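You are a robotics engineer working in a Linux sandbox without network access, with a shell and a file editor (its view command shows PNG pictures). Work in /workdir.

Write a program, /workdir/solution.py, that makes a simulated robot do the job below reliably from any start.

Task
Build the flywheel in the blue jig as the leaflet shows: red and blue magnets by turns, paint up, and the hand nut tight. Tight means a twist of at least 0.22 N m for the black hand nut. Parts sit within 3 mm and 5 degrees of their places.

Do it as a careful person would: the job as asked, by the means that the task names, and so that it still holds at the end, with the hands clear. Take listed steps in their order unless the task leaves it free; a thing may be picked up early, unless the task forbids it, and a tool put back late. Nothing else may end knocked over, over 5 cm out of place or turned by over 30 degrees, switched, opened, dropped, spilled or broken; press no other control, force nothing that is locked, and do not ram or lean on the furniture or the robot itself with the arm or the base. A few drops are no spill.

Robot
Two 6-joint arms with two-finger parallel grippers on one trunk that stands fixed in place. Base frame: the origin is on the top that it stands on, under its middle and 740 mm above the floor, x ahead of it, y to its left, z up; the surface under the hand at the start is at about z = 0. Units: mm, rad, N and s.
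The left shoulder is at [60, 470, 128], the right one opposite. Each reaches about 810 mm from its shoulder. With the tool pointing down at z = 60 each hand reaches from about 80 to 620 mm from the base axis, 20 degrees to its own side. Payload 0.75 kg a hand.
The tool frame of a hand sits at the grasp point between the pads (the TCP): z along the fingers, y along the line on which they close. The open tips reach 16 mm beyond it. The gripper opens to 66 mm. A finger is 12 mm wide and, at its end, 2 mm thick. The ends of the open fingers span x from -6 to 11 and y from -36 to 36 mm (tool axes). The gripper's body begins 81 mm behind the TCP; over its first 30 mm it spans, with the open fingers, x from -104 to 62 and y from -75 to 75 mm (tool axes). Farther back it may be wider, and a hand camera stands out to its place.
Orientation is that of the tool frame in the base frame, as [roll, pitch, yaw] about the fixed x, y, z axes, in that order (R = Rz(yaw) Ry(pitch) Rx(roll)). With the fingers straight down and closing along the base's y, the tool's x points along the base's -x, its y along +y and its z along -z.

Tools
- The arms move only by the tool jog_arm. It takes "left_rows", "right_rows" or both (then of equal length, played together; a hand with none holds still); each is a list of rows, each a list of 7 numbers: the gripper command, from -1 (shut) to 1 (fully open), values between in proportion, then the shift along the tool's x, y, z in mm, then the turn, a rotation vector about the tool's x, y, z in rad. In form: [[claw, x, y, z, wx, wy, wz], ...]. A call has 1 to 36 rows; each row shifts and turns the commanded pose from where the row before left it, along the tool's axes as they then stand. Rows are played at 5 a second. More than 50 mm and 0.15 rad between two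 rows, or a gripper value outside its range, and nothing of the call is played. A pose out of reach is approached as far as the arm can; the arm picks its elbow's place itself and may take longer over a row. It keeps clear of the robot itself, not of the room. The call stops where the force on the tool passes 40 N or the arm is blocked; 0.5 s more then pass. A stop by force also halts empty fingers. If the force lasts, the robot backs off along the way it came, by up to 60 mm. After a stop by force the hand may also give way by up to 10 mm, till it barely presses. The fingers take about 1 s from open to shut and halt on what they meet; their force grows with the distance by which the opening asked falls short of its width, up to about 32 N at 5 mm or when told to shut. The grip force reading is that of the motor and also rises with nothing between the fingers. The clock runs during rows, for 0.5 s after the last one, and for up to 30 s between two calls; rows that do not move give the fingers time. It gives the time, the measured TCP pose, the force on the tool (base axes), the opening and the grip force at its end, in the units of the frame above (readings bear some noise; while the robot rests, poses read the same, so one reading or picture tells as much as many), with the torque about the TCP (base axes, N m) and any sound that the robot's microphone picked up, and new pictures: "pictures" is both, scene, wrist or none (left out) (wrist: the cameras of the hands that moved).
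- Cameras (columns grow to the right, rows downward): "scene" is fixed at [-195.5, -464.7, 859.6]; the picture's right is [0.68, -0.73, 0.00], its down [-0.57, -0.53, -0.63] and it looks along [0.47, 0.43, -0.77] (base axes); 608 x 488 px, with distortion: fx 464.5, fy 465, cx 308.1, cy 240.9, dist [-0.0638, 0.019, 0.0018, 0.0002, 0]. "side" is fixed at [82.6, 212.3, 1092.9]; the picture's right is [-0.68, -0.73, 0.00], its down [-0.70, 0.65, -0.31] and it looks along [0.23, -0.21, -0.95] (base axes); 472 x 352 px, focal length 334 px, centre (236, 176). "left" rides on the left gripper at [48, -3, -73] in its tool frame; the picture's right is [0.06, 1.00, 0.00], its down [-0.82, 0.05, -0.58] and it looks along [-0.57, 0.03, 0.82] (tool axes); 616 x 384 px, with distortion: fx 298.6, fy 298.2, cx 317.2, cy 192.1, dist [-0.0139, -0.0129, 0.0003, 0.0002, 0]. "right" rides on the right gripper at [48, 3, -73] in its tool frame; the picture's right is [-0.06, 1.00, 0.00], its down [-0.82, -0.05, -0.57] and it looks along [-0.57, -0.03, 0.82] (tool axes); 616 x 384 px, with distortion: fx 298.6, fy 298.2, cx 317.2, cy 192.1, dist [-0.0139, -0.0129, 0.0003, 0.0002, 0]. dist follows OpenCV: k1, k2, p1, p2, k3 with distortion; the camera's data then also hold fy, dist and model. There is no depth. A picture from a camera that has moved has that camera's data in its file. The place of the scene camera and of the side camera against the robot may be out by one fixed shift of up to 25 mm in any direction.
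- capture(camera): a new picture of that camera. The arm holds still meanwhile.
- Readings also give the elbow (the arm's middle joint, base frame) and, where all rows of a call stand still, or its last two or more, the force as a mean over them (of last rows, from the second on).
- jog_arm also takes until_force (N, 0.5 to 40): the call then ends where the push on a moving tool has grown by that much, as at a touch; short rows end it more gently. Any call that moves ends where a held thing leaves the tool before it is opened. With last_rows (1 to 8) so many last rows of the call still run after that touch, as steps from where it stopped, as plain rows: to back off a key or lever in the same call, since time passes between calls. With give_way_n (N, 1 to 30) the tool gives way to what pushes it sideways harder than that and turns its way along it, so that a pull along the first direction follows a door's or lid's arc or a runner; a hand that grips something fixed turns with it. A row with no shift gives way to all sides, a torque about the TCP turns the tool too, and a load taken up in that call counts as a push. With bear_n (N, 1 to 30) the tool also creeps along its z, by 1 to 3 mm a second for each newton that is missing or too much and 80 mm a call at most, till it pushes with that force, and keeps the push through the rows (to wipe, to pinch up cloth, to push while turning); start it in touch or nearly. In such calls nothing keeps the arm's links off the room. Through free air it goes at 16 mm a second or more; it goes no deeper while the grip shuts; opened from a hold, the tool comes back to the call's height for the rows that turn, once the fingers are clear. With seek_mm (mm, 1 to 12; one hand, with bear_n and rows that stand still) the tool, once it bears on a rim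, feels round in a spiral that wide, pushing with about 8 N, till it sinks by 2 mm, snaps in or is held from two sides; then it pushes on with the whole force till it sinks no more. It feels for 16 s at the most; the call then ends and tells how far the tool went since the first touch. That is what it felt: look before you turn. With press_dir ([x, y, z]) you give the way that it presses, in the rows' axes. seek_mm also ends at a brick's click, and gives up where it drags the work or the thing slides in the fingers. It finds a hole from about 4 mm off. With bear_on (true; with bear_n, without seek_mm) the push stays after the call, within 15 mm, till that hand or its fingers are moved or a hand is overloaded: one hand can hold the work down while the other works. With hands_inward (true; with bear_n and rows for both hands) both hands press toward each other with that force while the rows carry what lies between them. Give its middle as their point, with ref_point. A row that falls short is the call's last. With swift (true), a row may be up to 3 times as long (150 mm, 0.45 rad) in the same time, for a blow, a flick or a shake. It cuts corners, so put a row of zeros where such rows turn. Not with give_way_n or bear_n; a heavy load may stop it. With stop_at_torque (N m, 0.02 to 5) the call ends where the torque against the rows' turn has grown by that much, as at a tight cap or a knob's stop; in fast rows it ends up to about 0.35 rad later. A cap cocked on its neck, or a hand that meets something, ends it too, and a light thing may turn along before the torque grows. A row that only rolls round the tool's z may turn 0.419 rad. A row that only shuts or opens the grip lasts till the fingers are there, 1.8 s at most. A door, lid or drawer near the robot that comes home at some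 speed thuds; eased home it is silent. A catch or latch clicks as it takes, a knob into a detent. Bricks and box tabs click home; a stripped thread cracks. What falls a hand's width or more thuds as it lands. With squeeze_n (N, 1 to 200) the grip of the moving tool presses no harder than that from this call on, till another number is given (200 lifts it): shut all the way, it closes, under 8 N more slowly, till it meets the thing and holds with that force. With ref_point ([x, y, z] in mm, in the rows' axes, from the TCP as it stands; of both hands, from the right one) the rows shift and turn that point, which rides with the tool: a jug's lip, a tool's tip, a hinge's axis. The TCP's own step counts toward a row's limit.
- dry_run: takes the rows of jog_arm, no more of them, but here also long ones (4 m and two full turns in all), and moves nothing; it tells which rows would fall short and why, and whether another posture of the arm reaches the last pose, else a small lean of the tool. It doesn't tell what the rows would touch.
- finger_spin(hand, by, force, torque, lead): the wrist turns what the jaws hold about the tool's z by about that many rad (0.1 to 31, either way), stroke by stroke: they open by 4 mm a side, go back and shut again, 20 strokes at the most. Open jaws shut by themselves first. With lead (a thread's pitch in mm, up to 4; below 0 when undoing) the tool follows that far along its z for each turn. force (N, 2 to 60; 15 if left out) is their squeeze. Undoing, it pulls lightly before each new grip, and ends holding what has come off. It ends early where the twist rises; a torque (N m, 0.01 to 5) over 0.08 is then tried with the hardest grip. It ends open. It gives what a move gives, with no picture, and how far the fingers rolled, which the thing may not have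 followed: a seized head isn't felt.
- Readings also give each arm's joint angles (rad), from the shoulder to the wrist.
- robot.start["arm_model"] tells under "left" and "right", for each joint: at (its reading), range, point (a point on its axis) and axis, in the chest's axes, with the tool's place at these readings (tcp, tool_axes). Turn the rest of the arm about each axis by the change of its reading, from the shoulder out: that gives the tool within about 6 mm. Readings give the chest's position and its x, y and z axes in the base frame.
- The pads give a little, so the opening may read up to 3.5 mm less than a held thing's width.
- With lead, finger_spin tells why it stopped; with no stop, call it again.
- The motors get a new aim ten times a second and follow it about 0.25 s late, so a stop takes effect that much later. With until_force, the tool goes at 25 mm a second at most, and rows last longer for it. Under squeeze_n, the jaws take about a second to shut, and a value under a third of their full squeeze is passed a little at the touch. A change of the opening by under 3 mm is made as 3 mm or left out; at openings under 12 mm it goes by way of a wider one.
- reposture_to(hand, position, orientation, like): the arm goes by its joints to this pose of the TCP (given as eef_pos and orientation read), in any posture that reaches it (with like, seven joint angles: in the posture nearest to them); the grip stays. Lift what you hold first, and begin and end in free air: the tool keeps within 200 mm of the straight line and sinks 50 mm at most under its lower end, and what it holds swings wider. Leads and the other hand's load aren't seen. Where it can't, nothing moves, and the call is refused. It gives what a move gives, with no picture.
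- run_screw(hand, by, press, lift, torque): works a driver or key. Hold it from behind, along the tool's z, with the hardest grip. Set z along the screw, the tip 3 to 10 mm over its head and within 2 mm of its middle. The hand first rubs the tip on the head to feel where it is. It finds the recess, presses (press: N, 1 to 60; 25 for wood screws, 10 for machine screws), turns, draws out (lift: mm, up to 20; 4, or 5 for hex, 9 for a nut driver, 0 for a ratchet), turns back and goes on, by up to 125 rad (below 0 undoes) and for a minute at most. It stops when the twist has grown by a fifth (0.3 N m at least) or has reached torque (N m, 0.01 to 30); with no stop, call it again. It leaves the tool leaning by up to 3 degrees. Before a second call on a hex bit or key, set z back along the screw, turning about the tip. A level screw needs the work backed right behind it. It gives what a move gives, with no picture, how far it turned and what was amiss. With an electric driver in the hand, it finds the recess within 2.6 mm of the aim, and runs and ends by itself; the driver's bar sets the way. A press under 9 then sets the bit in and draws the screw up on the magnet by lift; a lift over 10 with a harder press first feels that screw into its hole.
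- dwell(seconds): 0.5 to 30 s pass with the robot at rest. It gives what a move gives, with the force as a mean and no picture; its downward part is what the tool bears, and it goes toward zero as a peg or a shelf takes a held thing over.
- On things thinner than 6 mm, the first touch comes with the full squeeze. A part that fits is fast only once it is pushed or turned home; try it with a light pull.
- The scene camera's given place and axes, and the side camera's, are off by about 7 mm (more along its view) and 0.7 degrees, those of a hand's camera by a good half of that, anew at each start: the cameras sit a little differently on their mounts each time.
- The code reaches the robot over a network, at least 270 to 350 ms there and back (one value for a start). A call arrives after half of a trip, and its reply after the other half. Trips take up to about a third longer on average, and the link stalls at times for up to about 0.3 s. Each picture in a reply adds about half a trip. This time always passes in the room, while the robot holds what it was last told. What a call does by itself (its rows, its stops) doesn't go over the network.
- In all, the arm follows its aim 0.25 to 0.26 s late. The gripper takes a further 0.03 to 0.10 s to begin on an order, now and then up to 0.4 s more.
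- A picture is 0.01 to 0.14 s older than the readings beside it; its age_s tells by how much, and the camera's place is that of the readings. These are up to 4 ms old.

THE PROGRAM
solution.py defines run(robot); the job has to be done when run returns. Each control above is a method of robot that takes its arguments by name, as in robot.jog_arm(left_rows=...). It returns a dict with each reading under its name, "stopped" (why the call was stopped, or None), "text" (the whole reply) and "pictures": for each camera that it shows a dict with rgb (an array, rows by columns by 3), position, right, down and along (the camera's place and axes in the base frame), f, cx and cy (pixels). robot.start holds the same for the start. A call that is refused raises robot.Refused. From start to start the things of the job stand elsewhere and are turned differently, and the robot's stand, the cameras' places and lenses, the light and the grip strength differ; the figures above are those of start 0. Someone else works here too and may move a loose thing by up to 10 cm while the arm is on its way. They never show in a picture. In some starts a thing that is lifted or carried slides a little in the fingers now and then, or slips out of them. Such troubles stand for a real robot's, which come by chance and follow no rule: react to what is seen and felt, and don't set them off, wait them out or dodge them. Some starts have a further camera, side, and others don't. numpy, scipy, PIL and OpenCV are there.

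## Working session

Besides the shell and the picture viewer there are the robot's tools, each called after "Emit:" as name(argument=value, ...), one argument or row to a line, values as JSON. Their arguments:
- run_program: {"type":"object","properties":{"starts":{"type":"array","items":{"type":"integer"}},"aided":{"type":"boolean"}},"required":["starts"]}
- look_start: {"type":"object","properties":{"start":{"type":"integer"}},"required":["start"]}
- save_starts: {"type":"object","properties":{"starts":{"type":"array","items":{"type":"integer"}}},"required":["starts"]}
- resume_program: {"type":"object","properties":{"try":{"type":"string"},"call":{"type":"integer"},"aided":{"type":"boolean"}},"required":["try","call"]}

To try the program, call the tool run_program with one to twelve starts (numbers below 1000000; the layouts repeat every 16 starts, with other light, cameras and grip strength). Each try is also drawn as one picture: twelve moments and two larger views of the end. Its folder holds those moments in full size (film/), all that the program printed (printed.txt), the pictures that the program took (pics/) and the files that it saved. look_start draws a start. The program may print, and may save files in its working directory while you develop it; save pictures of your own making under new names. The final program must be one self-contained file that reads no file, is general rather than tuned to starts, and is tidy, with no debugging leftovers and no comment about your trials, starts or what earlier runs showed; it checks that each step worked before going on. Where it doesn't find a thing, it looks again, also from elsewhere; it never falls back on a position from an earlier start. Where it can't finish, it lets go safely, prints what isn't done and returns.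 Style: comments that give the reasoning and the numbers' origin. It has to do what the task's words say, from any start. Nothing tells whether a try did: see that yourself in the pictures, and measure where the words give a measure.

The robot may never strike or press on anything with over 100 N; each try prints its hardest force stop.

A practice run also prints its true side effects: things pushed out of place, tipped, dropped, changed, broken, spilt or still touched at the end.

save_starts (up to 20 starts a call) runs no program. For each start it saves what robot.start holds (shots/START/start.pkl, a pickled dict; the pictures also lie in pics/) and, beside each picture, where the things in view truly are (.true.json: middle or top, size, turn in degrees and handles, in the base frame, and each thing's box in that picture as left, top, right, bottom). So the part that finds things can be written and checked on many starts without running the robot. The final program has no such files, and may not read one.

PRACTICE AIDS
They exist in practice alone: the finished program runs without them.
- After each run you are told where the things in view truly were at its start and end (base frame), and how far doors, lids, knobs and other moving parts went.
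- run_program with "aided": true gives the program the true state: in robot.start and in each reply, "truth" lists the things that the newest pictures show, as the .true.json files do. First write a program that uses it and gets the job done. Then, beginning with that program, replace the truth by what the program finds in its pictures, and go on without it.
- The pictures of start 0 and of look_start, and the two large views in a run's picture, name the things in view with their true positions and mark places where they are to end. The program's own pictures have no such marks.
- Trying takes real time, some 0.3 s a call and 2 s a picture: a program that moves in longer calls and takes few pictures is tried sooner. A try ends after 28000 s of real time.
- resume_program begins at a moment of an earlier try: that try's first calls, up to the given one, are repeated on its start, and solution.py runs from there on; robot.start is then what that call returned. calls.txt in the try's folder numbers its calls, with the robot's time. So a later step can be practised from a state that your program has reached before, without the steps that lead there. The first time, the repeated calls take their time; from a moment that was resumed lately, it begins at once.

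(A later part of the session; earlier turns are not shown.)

```bash
cd /workdir; cat src/d_calibration.py src/e_arms.py src/f_parts.py
```

```text
# ------------------------------------------------------------- calibration

class Calibration:
    """The arms' true geometry and the places of the fixed things, from all fits so far.

    Each arm has an offset in every joint, a sag in the three that bear weight, a nudge of its
    camera and a shift of its base. Each fixed thing has x, y and a turn."""

    OFFSETS, SAGS, CAMERA, BASE, SIZE = slice(0, 6), slice(6, 9), slice(9, 15), slice(15, 18), 18
    SAGGING = [1, 2, 4]
    # How large these may be: the tool is a few degrees off, mostly in the wrist; sags are per N m.
    SPREAD = np.r_[.015, .01, .012, .045, .03, .045, .0015, .004, .008, np.full(3, 5), np.full(3, .4 * DEG), 4, 4, 1]
    # What the model leaves unexplained in the place of a camera.
    LEFTOVER = spread(.5, .5, .15, .15)

    def __init__(self, mounts):
        self.nominal = mounts
        self.first = {hand: i * self.SIZE for i, hand in enumerate(mounts)}
        self.values, self.spreads = np.zeros(2 * self.SIZE), np.tile(self.SPREAD, 2)
        self.means = self.values.copy()
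        self.covariance = np.diag(self.spreads ** 2)
        self.records = []

    def arm(self, hand):
        return self.values[self.first[hand]:][:self.SIZE]

    def mount(self, hand):
        return nudged(self.nominal[hand], self.arm(hand)[self.CAMERA])

    def errors(self, hand, q):
        """True less read joint angles."""
        errors = np.zeros(q.shape) + self.arm(hand)[self.OFFSETS]
        errors[..., self.SAGGING] += self.arm(hand)[self.SAGS] * weight_torques(hand, q)[..., self.SAGGING]
        return errors

    def frames(self, hand, q):
        return shift(*self.arm(hand)[self.BASE]) @ joint_frames(hand, q + self.errors(hand, q))

    def tool(self, hand, q):
        """Where the tool truly is when the joints read q."""
        return self.frames(hand, q)[..., 5, :, :]

    def joints(self, hand, tool):
        """What the joints read when the tool truly is there."""
        q = solve_joints(hand, shift(*-self.arm(hand)[self.BASE]) @ tool)
        return q - self.errors(hand, q - self.errors(hand, q))

    def add_place(self, name, pose):
        self.first[name] = len(self.values)
        guess = [pose[0, 3], pose[1, 3], heading(pose)]
        self.values, self.means = np.r_[self.values, guess], np.r_[self.means, guess]
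        self.spreads = np.r_[self.spreads, 25, 25, 3 * DEG]
        self.covariance = block_diag(self.covariance, np.diag(self.spreads[-3:] ** 2))

    def fix(self, name):
        """Keeps a thing where it now is, so that later fits can't shift the frame that all else is noted in."""
        i = self.first[name] + np.arange(3)
        self.means[i], self.spreads[i] = self.values[i], (.01, .01, 1e-4)
        self.solve()

    def place(self, name):
        x, y, turn = self.values[self.first[name]:][:3]
        return shift(x, y) @ rot(2, turn)

    def add_fingers(self, hand, sighting, fit):
        """The fingers show where the camera sits on the tool. Their model is good to about 0.2 mm."""
        self.record(hand, None, sighting, fit, np.eye(4), np.diag(spread(.2, .2, .3, .3) ** 2))

    def add(self, hand, q, sighting, fit, truth):
        """`truth` is the name of a fixed thing, or the pose of a loose one of which only
        the height and the lean are known."""
        lever, ray = np.eye(6), apply(fit.pose, sighting.middle) - sighting.eye
        lever[:3, 3:] = np.cross(ray, np.eye(3))
        noise = lever @ np.diag(self.LEFTOVER ** 2) @ lever.T
        # Blur and shade make a thing look some 0.4 px larger or smaller, and so nearer or farther.
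        noise[:3, :3] += np.outer(ray, ray) * (.4 * norm(ray) / sighting.picture.focal[0] / sighting.radius) ** 2
        if not isinstance(truth, str):
            noise += np.diag(spread(100, .2, .1, 60) ** 2)
        self.record(hand, q, sighting, fit, truth, noise)

    def record(self, hand, q, sighting, fit, truth, noise):
        softened = np.linalg.inv(np.eye(6) + fit.information @ noise)
        information = softened @ fit.information
        aim = np.linalg.solve(information + 1e-6 * np.eye(6), softened @ fit.pull)
        self.records.append((hand, q, sighting.to_camera @ fit.pose, sighting.middle, truth, information, aim))

    def effects(self, hand, q, point, name=None):
        """The camera's pose, and how each value moves something seen at `point` (in the camera's
        frame) against the fixed thing of that name. With q None, all is in the tool's frame."""
        effects = np.zeros((len(self.values), 6))
        J, frames = effects[self.first[hand]:][:self.SIZE], None if q is None else self.frames(hand, q)
        tool = np.eye(4) if q is None else frames[5]
        camera = tool @ self.mount(hand)
        point, axes = apply(camera, point), tool[:3, :3].T
        J[self.CAMERA] = np.block([[axes, np.zeros((3, 3))], [np.cross(axes, point - camera[:3, 3]), axes]])
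        if q is not None:
            axes = joint_axes(frames)
            J[self.OFFSETS] = np.c_[np.cross(axes, point - frames[:, :3, 3]), axes]
            J[self.SAGS] = J[self.SAGGING] * weight_torques(hand, q)[self.SAGGING, None]
            J[self.BASE, :3] = np.eye(3)
        if name:
            effects[self.first[name] + np.arange(3), [0, 1, 5]] = -1
        return camera, effects.T

    def solve(self, rounds=1):
        """Gauss-Newton steps in which records that disagree with the rest count for less."""
        for _ in range(rounds):
            H = np.diag(self.spreads ** -2.)
            g = H @ (self.means - self.values)
            for hand, q, seen, middle, truth, information, aim in self.records:
                name = truth if isinstance(truth, str) else None
                camera, J = self.effects(hand, q, apply(seen, middle), name)
                miss = difference(camera @ seen, self.place(name) if name else truth, middle) - aim
                doubt = J @ self.covariance @ J.T
                surprise = miss @ np.linalg.solve(np.eye(6) + information @ doubt, information @ miss)
                weighted = J.T @ information / (1 + surprise / 20)
                H += weighted @ J
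                g += weighted @ miss
            self.covariance = np.linalg.inv(H)
            self.values = self.values + self.covariance @ g

    def doubt(self, hand, q, point, name=None):
        """Standard deviations of the pose of something seen at `point` in the camera's frame."""
        J = self.effects(hand, q, point, name)[1]
        return np.sqrt(np.diag(J @ self.covariance @ J.T))


# -------------------------------------------------------------------- arms

class Trouble(Exception):
    """A step that didn't work out."""


def read_pose(reply, hand):
    pose = shift(*reply[hand + "_eef_pos"])
    pose[:3, :3] = Rotation.from_euler("xyz", reply[hand + "_orientation"]).as_matrix()
    return pose


class Arm:
    """One arm's readings and commands.

    A joint trails its command by a steady droop plus, against the way it last moved, a play that its
    friction causes. The commands lead by as much, and a Kalman filter per joint keeps both up to date.
    The joints are springs, so a further lead makes the tool exert a known force: to bear a load, or to push."""

    # Half the play (rad), found by reversing each joint; it and the droop grow with the torque (per N m).
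    PLAY = np.array([2.7, 3, 5.7, 3, 5, 2.7]) * 1e-3
    PLAY_RATE, DROOP_RATE = np.array([[0, 1.6, 0, 0, 0, 0], [0, 2.4, 0, 0, 0, 0]]) * 1e-3
    STIFFNESS = np.array([80., 80, 80, 10, 10, 10])  # N m per rad
    # A row's limits are 50 mm and 0.15 rad.
    ROW_SHIFT, ROW_TURN = 48, .145

    def __init__(self, hand, reply):
        self.hand, self.asked = hand, FULL_OPENING
        self.state = np.tile([0., 1.], (6, 1))  # droop, and the play as a share of the usual
        self.doubt = np.tile(np.diag([.005, .15]) ** 2, (6, 1, 1))
        self.force, self.force_point = np.zeros(3), np.zeros(3)  # in base axes; in the tool's frame
        self.read(reply)
        self.start_anew()

    def read(self, reply):
        self.q = solve_joints(self.hand, read_pose(reply, self.hand))
        self.opening = reply[self.hand + "_grip_width"]

    def start_anew(self):
        """After a stop the robot goes on from where the tool is, not from what it was told."""
        self.sent = self.q.copy()
        self.doubt[:, 0, 0] += .004 ** 2

    def play(self, q):
        return self.PLAY + self.PLAY_RATE * abs(weight_torques(self.hand, q))

    def lead(self, q, force):
        """How far the commands must lie beyond the joints for the tool to exert this force."""
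        frames = joint_frames(self.hand, q)
        lever = apply(frames[..., 5, :, :], self.force_point)[..., None, :] - frames[..., :3, 3]
        return 1e-3 * (np.cross(joint_axes(frames), lever) * force[..., None, :]).sum(-1) / self.STIFFNESS

    def lag(self):
        return self.q - self.sent + self.lead(self.q, self.force)

    def timed(self, path, pace, least):
        """The path's joints row by row, at `pace` mm a row, easing in and out."""
        poses = forward(self.hand, path)
        steps = difference(poses[:-1], poses[1:])
        length = np.r_[0, np.cumsum(np.maximum(norm(steps[:, :3]) / pace, norm(steps[:, 3:]) / min(pace / 250, .135)))]
        speeds = np.array([.25])
        while speeds.sum() < length[-1] or len(speeds) < least:
            k = np.arange(len(speeds) + 1) + 1
            speeds = np.minimum(np.minimum(k / 2, k[::-1] / 4), 1)
        at = np.cumsum(speeds) / speeds.sum() * length[-1]
        return np.array([np.interp(at, length, joint) for joint in path.T]).T

    def rows(self, path, pace, grip, forces):
        """The rows that take the joints' readings along the path, while the force runs through `forces`."""
        forces = np.vstack([self.force, forces])
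        targets = self.timed(np.vstack([self.q, path]), pace, norm(np.diff(forces, axis=0)).sum() / 2)
        share = np.arange(1, len(targets) + 1) / len(targets) * (len(forces) - 1)
        leads = self.lead(targets, np.array([np.interp(share, range(len(forces)), f) for f in forces.T]).T)
        droop = self.state[:, 0] + self.DROOP_RATE * (weight_torques(self.hand, targets) - weight_torques(self.hand, self.q))
        plays = self.state[:, 1] * self.play(targets)
        self.way = np.clip((self.state[:, 0] - self.lag()) / (self.state[:, 1] * self.play(self.q)), -1, 1)
        commands = [self.sent]
        for before, target, ahead, play in zip([self.q, *targets], targets, leads - droop, plays):
            self.way = np.clip(self.way + (target - before) / 4e-4, -1, 1)
            command = target + ahead + self.way * play
            command[2] = max(command[2], ELBOW_OFFSET + .05)
            step = difference(*forward(self.hand, np.array([commands[-1], command])))
            pieces = int(1.02 * max(norm(step[:3]) / self.ROW_SHIFT, norm(step[3:]) / self.ROW_TURN)) + 1
            commands += list(np.linspace(commands[-1], command, pieces + 1)[1:])
        self.state[:, 0], self.sent, self.force = droop[-1], commands[-1], forces[-1]
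        self.doubt[:, 0, 0] += 6e-4 ** 2 + (.015 * min(abs(targets - self.q).max(), .5)) ** 2
        self.goal = targets[-1]  #DEV
        poses = forward(self.hand, np.array(commands))
        steps = difference(np.eye(4), inverse(poses[:-1]) @ poses[1:])
        return np.c_[np.full(len(steps), grip), steps].tolist()

    def learn(self):
        """Takes in the lag at the end of a move that touched nothing."""
        H = np.c_[np.ones(6), -self.way * self.play(self.q)]
        PH = np.einsum("jab,jb->ja", self.doubt, H)
        gain = PH / ((H * PH).sum(1) + 1.2e-3 ** 2)[:, None]
        self.state += gain * (self.lag() - (H * self.state).sum(1))[:, None]
        self.state[:, 1] = np.clip(self.state[:, 1], .5, 1.5)
        self.doubt -= gain[:, :, None] * PH[:, None, :]


class View:
    """A hand camera's picture with the readings that go with it."""

    def __init__(self, calibration, arm, data):
        self.calibration, self.hand, self.q, self.opening = calibration, arm.hand, arm.q, arm.opening
        self.data, self.picture = data, Picture(data)
        self.mount = calibration.mount(self.hand)
        for corners in finger_hulls(self.opening):
            self.picture.cover(apply(inverse(self.mount), corners))
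        self.update()

    def update(self):
        """Places the camera by the calibration as it now stands."""
        self.tool = self.calibration.tool(self.hand, self.q)
        self.picture.pose = self.tool @ self.calibration.mount(self.hand)
        return self

    def sighting(self, members, screens=()):
        return Sighting(self.picture, self.picture.pose, members, screens)

    def in_hand(self, shape):
        return Sighting(self.picture, self.mount, shape, [(finger_shape(self.opening), np.eye(4))], held=True)

    def share(self, shape, pose):
        """How much of the shape's edges would lie in the free part of the picture."""
        return self.picture.sees(apply(pose, shape.edges[:, :3])).mean()

    def doubt(self, point, name=None):
        """How far off the calibration may put a thing seen at this point."""
        return self.calibration.doubt(self.hand, self.q, apply(inverse(self.picture.pose), point), name)


class Rig:
    """The robot, moved in true poses."""

    def __init__(self, robot):
        self.robot, start = robot, robot.start
        self.arms = {hand: Arm(hand, start) for hand in SIDE}
        self.calibration = Calibration({hand: inverse(read_pose(start, hand)) @ Picture(start["pictures"][hand]).pose
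                                        for hand in SIDE})
        self.view = None

    def place_camera(self, hand, data):
        """Finds where the camera sits from the open fingers in its picture; it is most off along its view."""
        mount = self.calibration.nominal[hand]
        sighting = Sighting(Picture(data), mount, finger_shape(self.arms[hand].opening), held=True)
        found = sighting.search([shift(*mount[:3, 2] * k) for k in range(-24, 25, 2)], 14, keep=3)
        fit = max((sighting.refine(pose, spread(6, 6, .5, .5), np.eye(4), COARSE[2:]) for _, pose in found),
                  key=lambda f: f.support)
        if fit.support > .8:
            self.calibration.add_fingers(hand, sighting, fit)
            self.calibration.solve(3)
        return fit.support > .8

    def tool(self, hand):
        return self.calibration.tool(hand, self.arms[hand].q)

    def take_in(self, hand, reply):
        for arm in self.arms.values():
            arm.read(reply)
        if hand in (reply.get("pictures") or {}):
            if self.view:
                self.view.picture.forget()
            self.view = View(self.calibration, self.arms[hand], reply["pictures"][hand])

    def send(self, hand, rows, look=False):
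        """Plays the rows."""
        for first in range(0, len(rows), 36):
            shown = {"pictures": "wrist"} if look and first + 36 >= len(rows) else {}
            try:
                reply = self.robot.jog_arm(**{hand + "_rows": rows[first:first + 36]}, **shown)
            except self.robot.Refused as refusal:
                raise Trouble(f"a move was refused: {refusal}") from None
            self.take_in(hand, reply)
            if reply["stopped"]:
                self.arms[hand].start_anew()
                raise Trouble(f"the arm stopped: {reply['stopped']}")

    def follow(self, hand, path, pace, opening=None, look=False, touching=False, forces=None):
        """Moves along a path of joint readings. `touching`: the hand or its load may meet something."""
        arm = self.arms[hand]
        arm.asked = arm.asked if opening is None else opening
        grip = 2 * arm.asked / FULL_OPENING - 1
        rows = arm.rows(path, pace, grip, arm.force if forces is None else forces)
        # The arm follows 0.25 s late and a picture is up to 0.14 s old, so give both a row to come to rest.
        self.send(hand, rows + [[grip, 0, 0, 0, 0, 0, 0]] * look, look)
        log("    move", len(rows), "miss", pose_text(difference(forward(hand, arm.goal), forward(hand, arm.q))), "dq", ((arm.q - arm.goal) * 1e3).round(1), "droop", (arm.state[:, 0] * 1e3).round(), "w", arm.opening, level=2)  #DEV
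        if not touching:
            arm.learn()

    def straight(self, hand, poses, pace, **options):
        """Moves the tool in straight lines through these poses."""
        poses = [self.tool(hand), *np.reshape(poses, (-1, 4, 4))]
        tools = [nudged(a, difference(a, b) * k / 6) for a, b in zip(poses, poses[1:]) for k in range(1, 7)]
        path = self.calibration.joints(hand, np.array(tools))
        if joint_margin(path[-1]) < -.05 or abs(np.diff(path, axis=0)).max() > 1:
            raise Trouble("a pose is out of reach")
        self.follow(hand, path, pace, **options)

    def grip(self, hand, opening, look=False):
        """Moves the fingers alone and returns the opening that they come to."""
        self.arms[hand].asked = opening
        self.send(hand, [[2 * opening / FULL_OPENING - 1, 0, 0, 0, 0, 0, 0]], look)
        return self.arms[hand].opening

    def look(self, hand):
        self.grip(hand, self.arms[hand].asked, look=True)
        return self.view

    def spin(self, hand, **options):
        reply = self.robot.finger_spin(hand=hand, **options)
        self.take_in(hand, reply)
        self.arms[hand].start_anew()
        self.arms[hand].asked = self.arms[hand].opening
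        return reply


# ------------------------------------------------------------------- parts

def turns(n, period=2 * np.pi):
    return rot(2, np.arange(n) * period / n)


@dataclass
class Hold:
    """A way to grip: the point between the pads and the closing line's azimuths, in the part's frame;
    the width there, and how far below that point the tips reach."""
    point: tuple
    width: float
    dip: float
    azimuths: tuple = (0, 180)
    round_axis: bool = False  # the point goes round with the azimuth
    seats: bool = True  # the part can be set in with this hold
    cost: float = 0.
    spins: bool = False  # the part has to sit on the tool's own axis


@dataclass(eq=False)
class Kind:
    """A sort of part. The heights are those over its seat."""
    name: str
    shape: Shape
    tint: str  # the colour to search for, if it has one
    symmetry: int  # how many turns make it look and fit the same
    holds: list
    weight: float  # N, from the arm's droop
    hover: float  # the part and the fingers are clear of everything
    entry: float  # it meets its tight fit
    drop: float = 0.  # it is let go
    tumbled: tuple = ()  # the ways it can lie, other than upright

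    def looks(self, step, attitude=None):
        """Poses about the vertical through its middle that cover the ways it can look, `step` mm apart at its rim."""
        symmetry = self.symmetry if attitude is None else 1
        count = 1 if symmetry == ROUND else int(np.clip(2 * np.pi / symmetry * self.shape.radius / step, 3, 72))
        attitude = np.eye(4) if attitude is None else attitude
        lowest = apply(attitude, self.shape.corners)[:, 2].min()
        return turns(count, 2 * np.pi / symmetry) @ shift(*-apply(attitude, self.shape.middle)[:2], -lowest) @ attitude


ROUND, ALL_ROUND, NOTCHES = 24, range(0, 360, 15), range(30, 360, 60)


def wall_holds(radius, z, width, dip, azimuths=ALL_ROUND):
    """Holds on a ring's wall, with the camera on either side."""
    return [Hold((radius * s, 0, z), width, dip, tuple(a + 90 - 90 * s for a in azimuths), round_axis=True) for s in (1, -1)]


def magnet_kind(colour):
    # The outer finger can't enter the cup, so a magnet is held by its top and falls the last half of its height.
    return Kind(colour + " magnet", magnet_shape(colour), colour, 1,
                [Hold((0, 0, 20.5), 6.2, 3.5), Hold((.3, 0, 14), 32.7, 5, (90, 270), seats=False, cost=1)],
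                weight=.3, hover=42, entry=28.5, drop=13, tumbled=tuple(rot(1, np.array([90, -90, 180]) * DEG)))


KINDS = {kind.name: kind for kind in (
    Kind("cup", CUP, "brass", 2, wall_holds(53.85, 17, 3.3, 7), weight=4, hover=63, entry=12),
    Kind("cage", CAGE, "green", 8, wall_holds(43.6, 22, 2, 3.5, range(0, 360, 45)), weight=.2, hover=45, entry=30, drop=5),
    Kind("bar", BAR, "orange", 2, [Hold((x, 0, 7), 24, 4, (90, 270), cost=abs(x) / 15) for x in (0, -20, 20)],
         weight=1, hover=36, entry=23.5),
    magnet_kind("red"), magnet_kind("blue"),
    Kind("hub", HUB, "grey", 1, [Hold((0, 0, 16), 31, 6, ALL_ROUND)], weight=2, hover=60, entry=23),
    Kind("nut", NUT, "black", 6, [Hold((0, 0, 17), 34.5, 8, NOTCHES, spins=True), Hold((0, 0, 17), 34.5, 7, NOTCHES, seats=False)],
         weight=.3, hover=25, entry=11.5, drop=10),
    Kind("liner", LINER, None, ROUND, wall_holds(43.75, 15.2, 7.4, 2.5), weight=.2, hover=32, entry=14.5, drop=4),
    Kind("rivet", RIVET, None, ROUND, [Hold((0, 0, 19.3), 11, 4.5, ALL_ROUND)], weight=0, hover=34, entry=17, drop=4,
         tumbled=tuple(rot(1, np.array([80, 180]) * DEG))))}


@dataclass(eq=False)
class Part:
    """`pose` is in the base frame for a loose part, in the jig's for a seated one, and in the tool's for a held one."""
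    kind: Kind
    pose: np.ndarray
    likeness: float = 1.
    tries: int = 0
    seat: np.ndarray = None  # where the leaflet has it, once it is seated

    def middle(self):
        return apply(self.pose, self.kind.shape.middle)

    def corners(self):
        return apply(self.pose, self.kind.shape.corners)


@dataclass
class Step:
    """A step of the leaflet: a kind of part, its seats in the jig's frame, and the part that guides them."""
    name: str
    seats: np.ndarray
    guide: str = None


POCKETS = turns(8) @ shift(POCKET_RADIUS, 0, 37.5)
STEPS = [
    Step("cup", shift(z=[DISC_TOP])),
    Step("hub", shift(z=[36])),
    # Opposite holes come first, as two rivets then line up the rest.
    Step("rivet", rot(2, np.array([90, 270, 30, 210, 150, 330]) * DEG) @ shift(27, 0, 24), "hub"),
    Step("cage", shift(z=[36]), "cup"),
    Step("red magnet", POCKETS[0::2], "cage"),
    Step("blue magnet", POCKETS[1::2], "cage"),
    Step("liner", shift(z=[47.5]), "cage"),
    Step("bar", shift(z=[63.5]) @ rot(2, 90 * DEG)),
    Step("nut", shift(z=[75.5]))]
```

```bash
cd /workdir; cat src/g_bench.py src/h_planner.py
```

```text
# ------------------------------------------------------------------- bench

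def post(radius, height):
    return Shape([tube(0, radius, 0, height)], [arc(radius, z, step=radius / 3) for z in (0, height)])


# The robot's own feet, and the pole in its middle.
ROBOT_PARTS = [(post(52, 110), np.eye(4)), (post(35, 500), np.eye(4))] + [
    (shape, shift(*at[:2])) for at in SHOULDER.values() for shape in (post(108, 14), post(72, 130))]
# The parts lie within this box round the jig. Beyond it are the wall and other people's benches.
AREA = np.array([[-330, -540], [390, 500]])
WALLS = Shape([block(415, 999, -999, 999, 0, 999), block(250, 999, -999, -640, 0, 400)])


def peaks(image, least):
    """Pixel positions of the local maxima over `least`, highest first."""
    rows, columns = np.nonzero((image >= cv2.dilate(image, np.ones((7, 7)))) & (image > least))
    return np.c_[columns, rows][np.argsort(-image[rows, columns])]


def blobs(picture, evidence, radius, least=25):
    """Where the evidence gathers in patches the size of a thing with this radius (mm), on the table."""
    scale = picture.focal[0] / norm(picture.ground(picture.centre, 0) - picture.pose[:3, 3]).clip(120, 1200)
    step = int(1 + radius * scale / 12)
    small = cv2.resize(evidence, None, fx=1 / step, fy=1 / step, interpolation=cv2.INTER_AREA).astype(np.float32)
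    return (peaks(cv2.GaussianBlur(small, (0, 0), .6 * radius * scale / step), least) + .5) * step - .5


class Bench:
    """Where everything is, as far as it has been seen."""

    def __init__(self, calibration):
        self.calibration = calibration
        self.fixtures = {}  # shapes by name; the calibration keeps their places
        self.leaflet = None
        self.loose, self.seated = [], []

    def jig(self):
        return self.calibration.place("jig")

    def assembly(self, but=None):
        return [(JIG, np.eye(4))] + [(part.kind.shape, part.pose) for part in self.seated if part is not but]

    def racks(self):
        return [(shape, self.calibration.place(name)) for name, shape in self.fixtures.items() if name != "jig"]

    def furniture(self):
        """What never holds a part. Until the leaflet is found it is taken to stand as near as it can."""
        if "jig" not in self.fixtures:
            return ROBOT_PARTS
        return ROBOT_PARTS + [(LEAFLET, self.jig() @ shift(190) if self.leaflet is None else self.leaflet)]

    def obstacles(self, but=None):
        found = self.furniture() + self.racks() + [(p.kind.shape, p.pose) for p in self.loose if p is not but]
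        if "jig" in self.fixtures:
            found += [(shape, self.jig() @ pose) for shape, pose in self.assembly(but) + [(WALLS, np.eye(4))]]
        return found

    def screens(self, point, but=None):
        """What may hide a thing at this point."""
        return [(shape, pose) for shape, pose in self.obstacles(but)
                if norm(apply(pose, shape.middle) - point) < shape.radius + 50 and shape is not WALLS]

    def hidden(self, points, eye, but=None):
        """Which of the points something hides from the eye."""
        hidden = np.zeros(len(points), bool)
        for shape, pose in self.obstacles(but):
            back = inverse(pose)
            hidden |= shape.hides(apply(back, points), apply(back, eye))
        return hidden

    def holds(self, point):
        local = apply(inverse(self.jig()), point)[:2]
        return (AREA[0] < local).all() and (local < AREA[1]).all()

    def floors(self, point, margin=7):
        """The heights at which a part could stand near this point. The racks' slots are as deep as their flanges are high."""
        outside = min((shape.distance(apply(inverse(pose), point) * (1, 1, 0) + UP) for shape, pose in self.racks()), default=99)
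        within = any((abs(apply(inverse(pose), point)[:2]) < shape.corners[:, :2].max(0) - margin).all() for shape, pose in self.racks())
        return [0.] * (not within) + [FLANGE_TOP] * int(outside < margin)

    def sight(self, view, name, screens=()):
        """Fits a fixed thing, the jig with all that is in it, where the calibration expects it."""
        shape, pose = self.fixtures[name], self.calibration.place(name)
        sighting = view.update().sighting(self.assembly() if name == "jig" else shape, screens)
        doubt = 2 * view.doubt(apply(pose, shape.middle), name) + spread(1, .7, .2, .3)
        rough = doubt[2] > 5
        poses = [shift(z=h * doubt[2]) @ pose @ rot(2, a * doubt[5]) for h, a in grid(*[(-.7, 0, .7) if rough else [0]] * 2)]
        fits = [sighting.refine(start, doubt, pose, COARSE if rough else FINE)
                for _, start in sighting.search(poses, 1.3 * norm(doubt[:2 + rough]), keep=2)]
        return sighting, max(fits, key=lambda fit: fit.support)

    def measure(self, view, name):
        """Takes a fixed thing into the calibration if it shows well in the view."""
        if view.update().share(self.fixtures[name], self.calibration.place(name)) < .4:
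            return False
        sighting, fit = self.sight(view, name)
        log("  measure", name, view.hand, "%.2f %.2f" % (fit.support, fit.seen))  #DEV
        if fit.support < .6 or fit.seen < .4:
            return False
        self.calibration.add(view.hand, view.q, sighting, fit, name)
        self.calibration.solve(2)
        return True

    def spot_jig(self, picture):
        """The jig's pose in a picture from any camera, as (support, pose). Of the two ways
        round that it looks alike, it stands with its key toward the worker."""
        sighting, best = Sighting(picture, picture.pose, JIG), (0, None)
        for uv in blobs(picture, picture.colour("blue") * picture.free, 80)[:4]:
            point = picture.ground(uv, PLATE_TOP)
            pose = sighting.search(shift(*point[:2]) @ rot(2, -np.pi / 2) @ turns(30, np.pi), 80)[0][1]
            fit = sighting.refine(pose, spread(20, 20, 3, 4), tolerances=COARSE)
            if fit.seen > .55 and fit.support > best[0] and 100 < point[0] < 550 and abs(point[1]) < 400:
                best = fit.support, shift(*fit.pose[:2, 3]) @ rot(2, heading(fit.pose))
        picture.forget()
        return best

    def add_fixture(self, name, shape, pose):
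        self.fixtures[name] = shape
        self.calibration.add_place(name, pose)

    def find_leaflet(self, views):
        """The leaflet stands somewhere behind the jig, facing the worker."""
        middle, found = self.jig() @ shift(220), []
        poses = [middle @ shift(0, y) @ rot(2, a * DEG) for y, a in grid([-70, 0, 70], range(-10, 11, 2))]
        for view in views:
            if view.update().share(LEAFLET, middle) > .3:
                sighting = view.sighting(LEAFLET)
                likeness, pose = sighting.search(poses, 60)[0]
                found.append((likeness, sighting.refine(pose, spread(10, 1, .3, 2), tolerances=COARSE).pose))
                view.picture.forget()
        likeness, pose = max(found, key=lambda f: f[0], default=(0, None))
        if likeness > .3:
            self.leaflet = pose

    def find_rack(self, views, name, shape):
        """The racks are cream and screwed down square to the jig."""
        found = []
        for view in views:
            picture, sighting = view.update().picture, view.sighting(shape)
            for uv in blobs(picture, picture.colour("cream") * self.unexplained(view), shape.radius * .7, 15)[:3]:
                point = picture.ground(uv, 15)
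                if self.holds(point) and all(rack.distance(apply(inverse(at), point)) > 10 for rack, at in self.racks()):
                    likeness, pose = sighting.search([shift(*point[:2]) @ rot(2, heading(self.jig()))], 60)[0]
                    fit = sighting.refine(pose, spread(3, 2, .5, 2))
                    found.append((likeness * fit.support * (fit.seen > .55), fit.pose))
            picture.forget()
        mark, pose = max(found, key=lambda f: f[0], default=(0, None))
        if mark > .3:
            self.add_fixture(name, shape, pose)

    def unexplained(self, view):
        """The pixels that show neither the fingers nor anything known."""
        picture, mask = view.picture, view.picture.free.copy()
        to_camera = inverse(picture.pose)
        for shape, pose in self.furniture() + [(JIG, self.jig())] + [(p.kind.shape, p.pose) for p in self.loose]:
            picture.cover(apply(to_camera @ pose, shape.corners), mask, 3)
        for shape, pose in self.assembly()[1:]:
            picture.cover(apply(to_camera @ self.jig() @ pose, shape.corners), mask, 3)
        return mask

    def clutter(self, view):
        """How surely each pixel lies among edges of all directions that no rack accounts for."""
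        picture, mask = view.picture, self.unexplained(view)
        for shape, pose in self.racks():
            sighting = view.sighting(shape)
            for screw in shape.screws:
                picture.cover(apply(sighting.to_camera @ pose, arc(4.5, screw[2], *screw[:2])[:, :3]), mask, 1)
            uv, normals = sighting.drawn(pose, sighting.edges(pose))
            for ends in (uv[:, None] + normals[:, None, ::-1] * [[-4, 4], [4, -4]])[picture.inside(uv)]:
                cv2.polylines(mask, [ends.round().astype(np.int32)], False, 0, 4)
        mask = cv2.erode(mask, np.ones((3, 3)))
        # Grain gives weak edges everywhere; only what stands out of it counts.
        pairs = [cv2.subtract(np.maximum(*picture.edge_maps[k:k + 2]), 70) * mask for k in range(0, DIRECTIONS, 2)]
        near = np.sort([cv2.GaussianBlur(cv2.dilate(pair, np.ones((5, 5))), (0, 0), 3) for pair in pairs], 0)
        return (near[0] // 2 + near[1] // 2) * mask

    def hints(self, view, kind):
        """Places at which this view may show a part of the kind."""
        picture, shape = view.picture, kind.shape
        evidence = picture.colour(kind.tint) * self.unexplained(view) if kind.tint else self.clutter(view)
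        radius = norm(shape.corners[:, :2]).max()
        points = [picture.ground(uv, shape.middle[2]) for uv in blobs(picture, evidence, radius, 8 if radius > 40 else 20)[:10]]
        return [p for p in points if self.holds(p) and norm(p - picture.pose[:3, 3]) < 520]

    def best_match(self, view, kind, point, reach, attitude=None, but=None):
        """The likeliest pose of the kind near the point, upright or in that attitude, as (likeness, pose)."""
        sighting = view.sighting(kind.shape, self.screens(point, but))
        poses = [shift(*point[:2], z) @ turn for z in self.floors(point) for turn in kind.looks(5, attitude)]
        return sighting.search(poses, reach)[0]

    def scan(self, views, kind, wanted, thorough=False):
        """Takes up to `wanted` more parts of the kind from these views into the list of loose ones. A find is
        judged by all the views that have a free sight of it, since stains and shadows fit in few."""
        shape, found = kind.shape, []
        for view in views:
            for point in self.hints(view.update(), kind):
                found += [self.best_match(view, kind, point, .6 * shape.radius + 4, attitude) + (view,)
                          for attitude in (None, *kind.tumbled * thorough)]
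            view.picture.forget()
        judged = []
        for likeness, pose, source in sorted(found, key=lambda f: -f[0]):
            point = apply(pose, shape.middle)
            if likeness < .12 or any(norm(part.middle() - point) < .6 * shape.radius + 4 for part in judged):
                continue
            screens, marks = self.screens(point), [.3]
            for view in views:
                sighting = view.sighting(shape, screens)
                near = norm(point - sighting.eye) < 520
                if view is source or near and view.share(shape, pose) > .9 and len(sighting.edges(pose)) > 15:
                    marks.append(sighting.slide(pose, 3 + 2 * norm((view.doubt(point) + source.doubt(point))[:3]))[0])
            judged.append(Part(kind, pose, (np.mean(marks) + likeness) / 2))
        judged = [part for part in sorted(judged, key=lambda p: -p.likeness) if part.likeness > .22][:wanted]
        self.loose += judged
        for view in views:
            view.picture.forget()
        return judged


# ---------------------------------------------------------------- planning

SLACK = .07  # the hand may lean 4 degrees more than meant, so what is far from the tips needs more room
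LONGEST_REACH = 594.  # of the wrist from the shoulder, with the elbow still a little bent
RELEASE = 4.  # how far the fingers open to let go; less than 3 mm isn't carried out
VIEW_RAY = np.array([-np.sin(22 * DEG), 0, np.cos(22 * DEG)])  # the middle of what the fingers leave free


def swept_points(opening, held=None):
    """Points of the hand and of what it holds, each with the room that it needs."""
    points = hand_points(opening)
    points = np.c_[points, SLACK * (TIP - points[:, 2])]
    return points if held is None else np.vstack([points, np.c_[held.corners(), np.zeros(len(held.corners()))][::2]])


def clearance(tools, points, obstacles, table=0., enough=20):
    """For each pose of the tool, how near these points of it come to the table or an obstacle."""
    world, slack = apply(tools, points[:, :3]), points[:, 3] + np.zeros((len(tools), 1))
    room, low, high = world[..., 2] - table, world.min((0, 1)), world.max((0, 1))
    for shape, pose in obstacles:
        middle, bound = apply(pose, shape.middle), shape.bound + enough
        if norm(np.clip(middle, low, high) - middle) < bound:
            near = world[..., 2] < apply(pose, shape.corners)[:, 2].max() + enough + slack if bound < 1e3 else room < 1e4
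            near[near] = norm(world[near] - middle) < bound + slack[near]
            room[near] = np.minimum(room[near], shape.distance(apply(inverse(pose), world[near])))
    return (room - slack).min(-1)


def lean_cost(tools):
    return ((np.pi - tilt(tools)) / (25 * DEG)) ** 2


def room_cost(room, least=.4, wanted=4.5):
    return np.where(room < least, np.inf, 3 * np.clip(1 - room / wanted, 0, 1) ** 2)


def cheapest(costs, extra, batch=60, budget=900):
    """The index with the least sum of `costs` and `extra(indices)`, and that sum. `extra` is slow
    and never negative, so it is asked only about those that can still win by a margin."""
    order, best = np.argsort(costs), (None, np.inf)
    for first in range(0, len(order), batch):
        some = order[first:first + batch]
        some = some[costs[some] < best[1] - .1]
        if not len(some) or first > budget and best[0] is not None:
            break
        totals = costs[some] + extra(some)
        if totals.min() < best[1]:
            best = some[totals.argmin()], totals.min()
    return best


def hold_poses(hold, part, pitches):
    """The tool's poses for a hold, at each pitch about each of its closing lines that lies about level."""
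    turned = part.pose @ rot(2, np.array(hold.azimuths) * DEG)
    turned = turned[abs(turned[:, 2, 0]) < max(.15, abs(turned[:, 2, 0]).min() + .01)]
    points = apply(turned, hold.point) if hold.round_axis else apply(part.pose, hold.point) + np.zeros((len(turned), 1))
    y = turned[:, :3, 0]
    z = unit(y * y[:, 2:] - UP)
    level = shift(*points.T)
    level[:, :3, :3] = np.stack([np.cross(y, z), y, z], -1)
    if hold.spins:
        return level @ shift(z=hold.dip - TIP)
    # The lowest corner of the pad lies `dip` under the point, though above the part's floor, and the
    # point is midway across the pad at its height.
    dip = np.clip(points[:, 2] - part.corners()[:, 2].min() - .8, 1, hold.dip)[:, None]
    c, s = np.cos(pitches), np.sin(pitches)
    corner = np.where(s > 0, PAD_FAR, PAD_NEAR)
    near = dip / (c + NEAR_SLOPE * s)
    far = dip / (c - FAR_SLOPE * s)
    across = np.minimum(dip / (abs(s) + 1e-9), PAD_NEAR - PAD_FAR)  # along the tip's edge, then up the other side
    near = np.where(s > 0, near * (1 - across * abs(s) / dip), near)
    far = np.where(s > 0, far, far * (1 - across * abs(s) / dip))
    x = corner + np.where(s > 0, across, -across) / 2 + (NEAR_SLOPE * near - FAR_SLOPE * far) / 2
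    return (level[:, None] @ rot(1, pitches) @ shift(-x, 0, (near + far) / 2 - TIP)).reshape(-1, 4, 4)


@dataclass
class Plan:
    """How a part is taken and where it is put."""
    hand: str
    hold: Hold
    grip: np.ndarray  # the tool's pose in the part's frame
    opening: float
    goal: int  # which of the poses asked for
    cost: float


class Planner:
    def __init__(self, calibration, bench):
        self.calibration, self.bench = calibration, bench

    def posture_cost(self, hand, tools, rises=(0, 40)):
        """Near its limits an arm follows badly, and a strongly turned wrist is the least well calibrated."""
        q = self.calibration.joints(hand, shift(z=np.array(rises))[:, None] @ tools)
        margin = joint_margin(q).min(0)
        folded = np.clip(1 - to_polar(q[0])[:, 1] / 200, 0, 1)
        return np.where(margin < .06, np.inf, 3 * np.clip(1 - margin / .4, 0, 1) ** 2 + 8 * folded ** 2
                        + .5 * (q[0, :, 5] / np.pi) ** 2 + .3 * q[0, :, 3] ** 2)

    def grips(self, hand, part, seating):
        """The ways in which the hand can take the part, as (cost, hold, opening, tool in the part's frame).
        Of those that the part's symmetry makes the same, only the best is kept."""
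        upright = tilt(part.pose) < 20 * DEG
        pitches = (np.arange(-40, 41, 10) if upright else np.arange(-50, 51, 4)) * DEG
        obstacles, found = self.bench.obstacles(but=part) + [(part.kind.shape, part.pose)], {}
        for number, hold in enumerate(part.kind.holds):
            tools = hold_poses(hold, part, pitches)
            slope = abs(tools[:, 2, 1])
            costs = hold.cost + lean_cost(tools) + 6 * slope + self.posture_cost(hand, tools) + np.where(slope > .75, np.inf, 0)
            tools, costs = tools[costs < np.inf], costs[costs < np.inf]
            if not len(tools) or seating and not hold.seats:
                continue
            grips = inverse(part.pose) @ tools
            azimuths = np.arctan2(grips[:, 1, 1], grips[:, 0, 1]) + .01
            keys = np.c_[azimuths % (2 * np.pi / part.kind.symmetry) // .26, np.arctan2(grips[:, 2, 0], -grips[:, 2, 2]) // .06 + .5]
            for gap in (5, 2.5):
                # The tips may come right down to the table; the soft arm takes no harm from a touch.
                rooms = clearance(tools, swept_points(hold.width + 2 * gap), obstacles, table=-3)
                for key, cost, grip in zip(keys, costs + room_cost(rooms), grips):
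                    if cost < found.get((number, *key), (np.inf,))[0]:
                        found[(number, *key)] = cost, hold, hold.width + 2 * gap, grip
                tight = rooms < 2
                tools, costs, keys, grips = tools[tight], costs[tight], keys[tight], grips[tight]
                if not tight.any():
                    break
        return list(found.values())

    def plan(self, hand, part, goals, goal_costs, seating):
        """The best way for the hand to bring the part into one of these poses, or None."""
        grips = self.grips(hand, part, seating)
        if not grips:
            return None
        tools = (goals @ np.array([g[3] for g in grips])[:, None]).reshape(-1, 4, 4)
        costs = (np.array([g[0] for g in grips])[:, None] + goal_costs).ravel() + lean_cost(tools)
        worth = np.argsort(costs)[:6000]
        worth = worth[tilt(tools[worth]) > np.pi - 52 * DEG]
        costs = costs[worth] + self.posture_cost(hand, tools[worth])
        obstacles = self.bench.obstacles(but=part)

        def tightness(some):
            widths = np.array([grips[i // len(goals)][1].width for i in worth[some]])
            rooms = np.zeros(len(some))
            for width in set(widths):
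                same = widths == width
                rooms[same] = clearance(tools[worth[some[same]]], swept_points(width + RELEASE), obstacles, table=-3)
            return room_cost(rooms)

        best, cost = cheapest(costs, tightness)
        if best is not None:
            _, hold, opening, grip = grips[worth[best] // len(goals)]
            return Plan(hand, hold, grip, opening, worth[best] % len(goals), cost)

    def free_spots(self, hands, radius, but=None):
        """Places on the table, nearest the jig first, with room for a part and in easy reach of these hands."""
        jig = self.bench.jig()
        spots = apply(jig, grid(range(-240, 200, 20), range(-400, 460, 20), [1]))
        rooms = clearance(shift(*spots.T), np.zeros((1, 4)), self.bench.obstacles(but), table=-1e3, enough=radius + 60)
        reach = np.array([norm(spots - SHOULDER[hand] * (1, 1, 0)) for hand in hands])
        costs = (norm(spots - jig[:3, 3]) / 400 + np.clip(1 - (rooms - radius) / 60, 0, 1) * 3
                 + (np.clip(reach - 470, 0, None) / 60).sum(0) + (np.clip(280 - reach, 0, None) / 60).sum(0))
        costs[rooms < radius + 12] = np.inf
        chosen = []
        for i in np.argsort(costs)[:200]:
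            if costs[i] < np.inf and all(norm(spots[i] - spot) > 60 for spot in chosen):
                chosen.append(spots[i] - UP)
        return np.reshape(chosen[:4], (-1, 3))

    def camera_poses(self, hand, point, distances, yaws, pitches):
        """Tool poses that show the point in the free part of the picture, and their distances."""
        distance, yaw, pitch = grid(distances, yaws, pitches).T
        target = self.calibration.mount(hand)[:3, 3] + distance[:, None] * VIEW_RAY
        return shift(*point) @ downward(yaw, pitch) @ shift(*-target.T), distance

    def view_pose(self, hand, point, distance, like, but=None):
        """A pose from which to see the point from about that far, turned as nearly as may be like `like`."""
        tools, distances = self.camera_poses(hand, point, distance * np.array([1, 1.25, 1.6, 2.1, 2.7]),
                                             np.arange(0, 360, 15) * DEG, np.arange(-20, 61, 10) * DEG)
        costs = (self.posture_cost(hand, tools, [0]) + 5 * np.log(distances / distance)
                 + 2 * norm(difference(like, tools)[:, 3:]) + lean_cost(tools) / 4)
        obstacles = self.bench.obstacles(but)

        def blocked(some):
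            eyes = apply(tools[some], self.calibration.mount(hand)[:3, 3])
            hidden = [self.bench.hidden(point[None], eye, but)[0] for eye in eyes]
            return room_cost(clearance(tools[some], swept_points(FULL_OPENING), obstacles, table=15), 8, 20) + 3 * np.array(hidden)

        best = cheapest(costs, blocked, batch=8)[0]
        return None if best is None else tools[best]

    def lookouts(self, hand, height):
        """Poses all over the hand's reach from which to search the table."""
        bearing, r, yaw, pitch = grid(np.arange(-100, 101, 14) * DEG, range(140, 600, 65),
                                      np.array([-80, -40, 0, 40, 80]) * DEG, np.array([-22, 5]) * DEG).T
        tools = shift(*SHOULDER[hand][:2], height) @ rot(2, bearing) @ shift(r) @ downward(yaw, pitch)
        tools = tools[self.posture_cost(hand, tools, [0]) < 2]
        return tools[clearance(tools, swept_points(FULL_OPENING), self.bench.obstacles()) > 15]

    def raised(self, hand, tool, points, level):
        """Joints along a straight rise that takes all the points above `level`; at full stretch the wrist draws in."""
        rise = max(0, level - apply(tool, points[:, :3])[:, 2].min())
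        tools = shift(z=np.linspace(0, rise, 5)) @ tool
        wrists = tools[:, :3, 3] - HAND_LENGTH * tool[:3, 2] - SHOULDER[hand]
        excess = norm(wrists[:, :2]) - np.sqrt(np.maximum(max(LONGEST_REACH, norm(wrists[0])) ** 2 - wrists[:, 2] ** 2, 0))
        tools[:, :2, 3] -= unit(wrists[:, :2]) * np.maximum(excess, 0)[:, None]
        return self.calibration.joints(hand, tools)

    def route(self, hand, start, goal, points):
        """Joints along a way from one pose to the other: up, across as low as is clear, and down.
        The lowest level passes over any part that hasn't been seen; low is best for one that slips."""
        obstacles, best = self.bench.obstacles(), (-np.inf, None)
        for level in (48, 80, 104, 140, 200, 290):
            up, down = (self.raised(hand, tool, points, level) for tool in (start, goal))
            ends, along = to_polar(np.array([up[-1], down[-1]])), np.linspace(0, 1, 25)[:, None]
            for pull in (0, 90, 200):
                polar = ends[0] + along * (ends[1] - ends[0])
                polar[:, 1] -= np.minimum(pull, np.maximum(polar[:, 1] - 180, 0)) * np.minimum(np.sin(np.pi * along[:, 0]) * 1.5, 1)
                across = from_polar(polar)
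                room = clearance(self.calibration.tool(hand, across[1:-1]), points, obstacles, table=24).min()
                if joint_margin(across).min() > min(0, joint_margin(across[[0, -1]]).min()) - .01 and room > best[0] + 1:
                    best = room, np.vstack([up, across, down[::-1]])
                if best[0] > 11:
                    return best[1]
        if best[0] < -2:
            raise Trouble("there is no clear way")
        return best[1]
```

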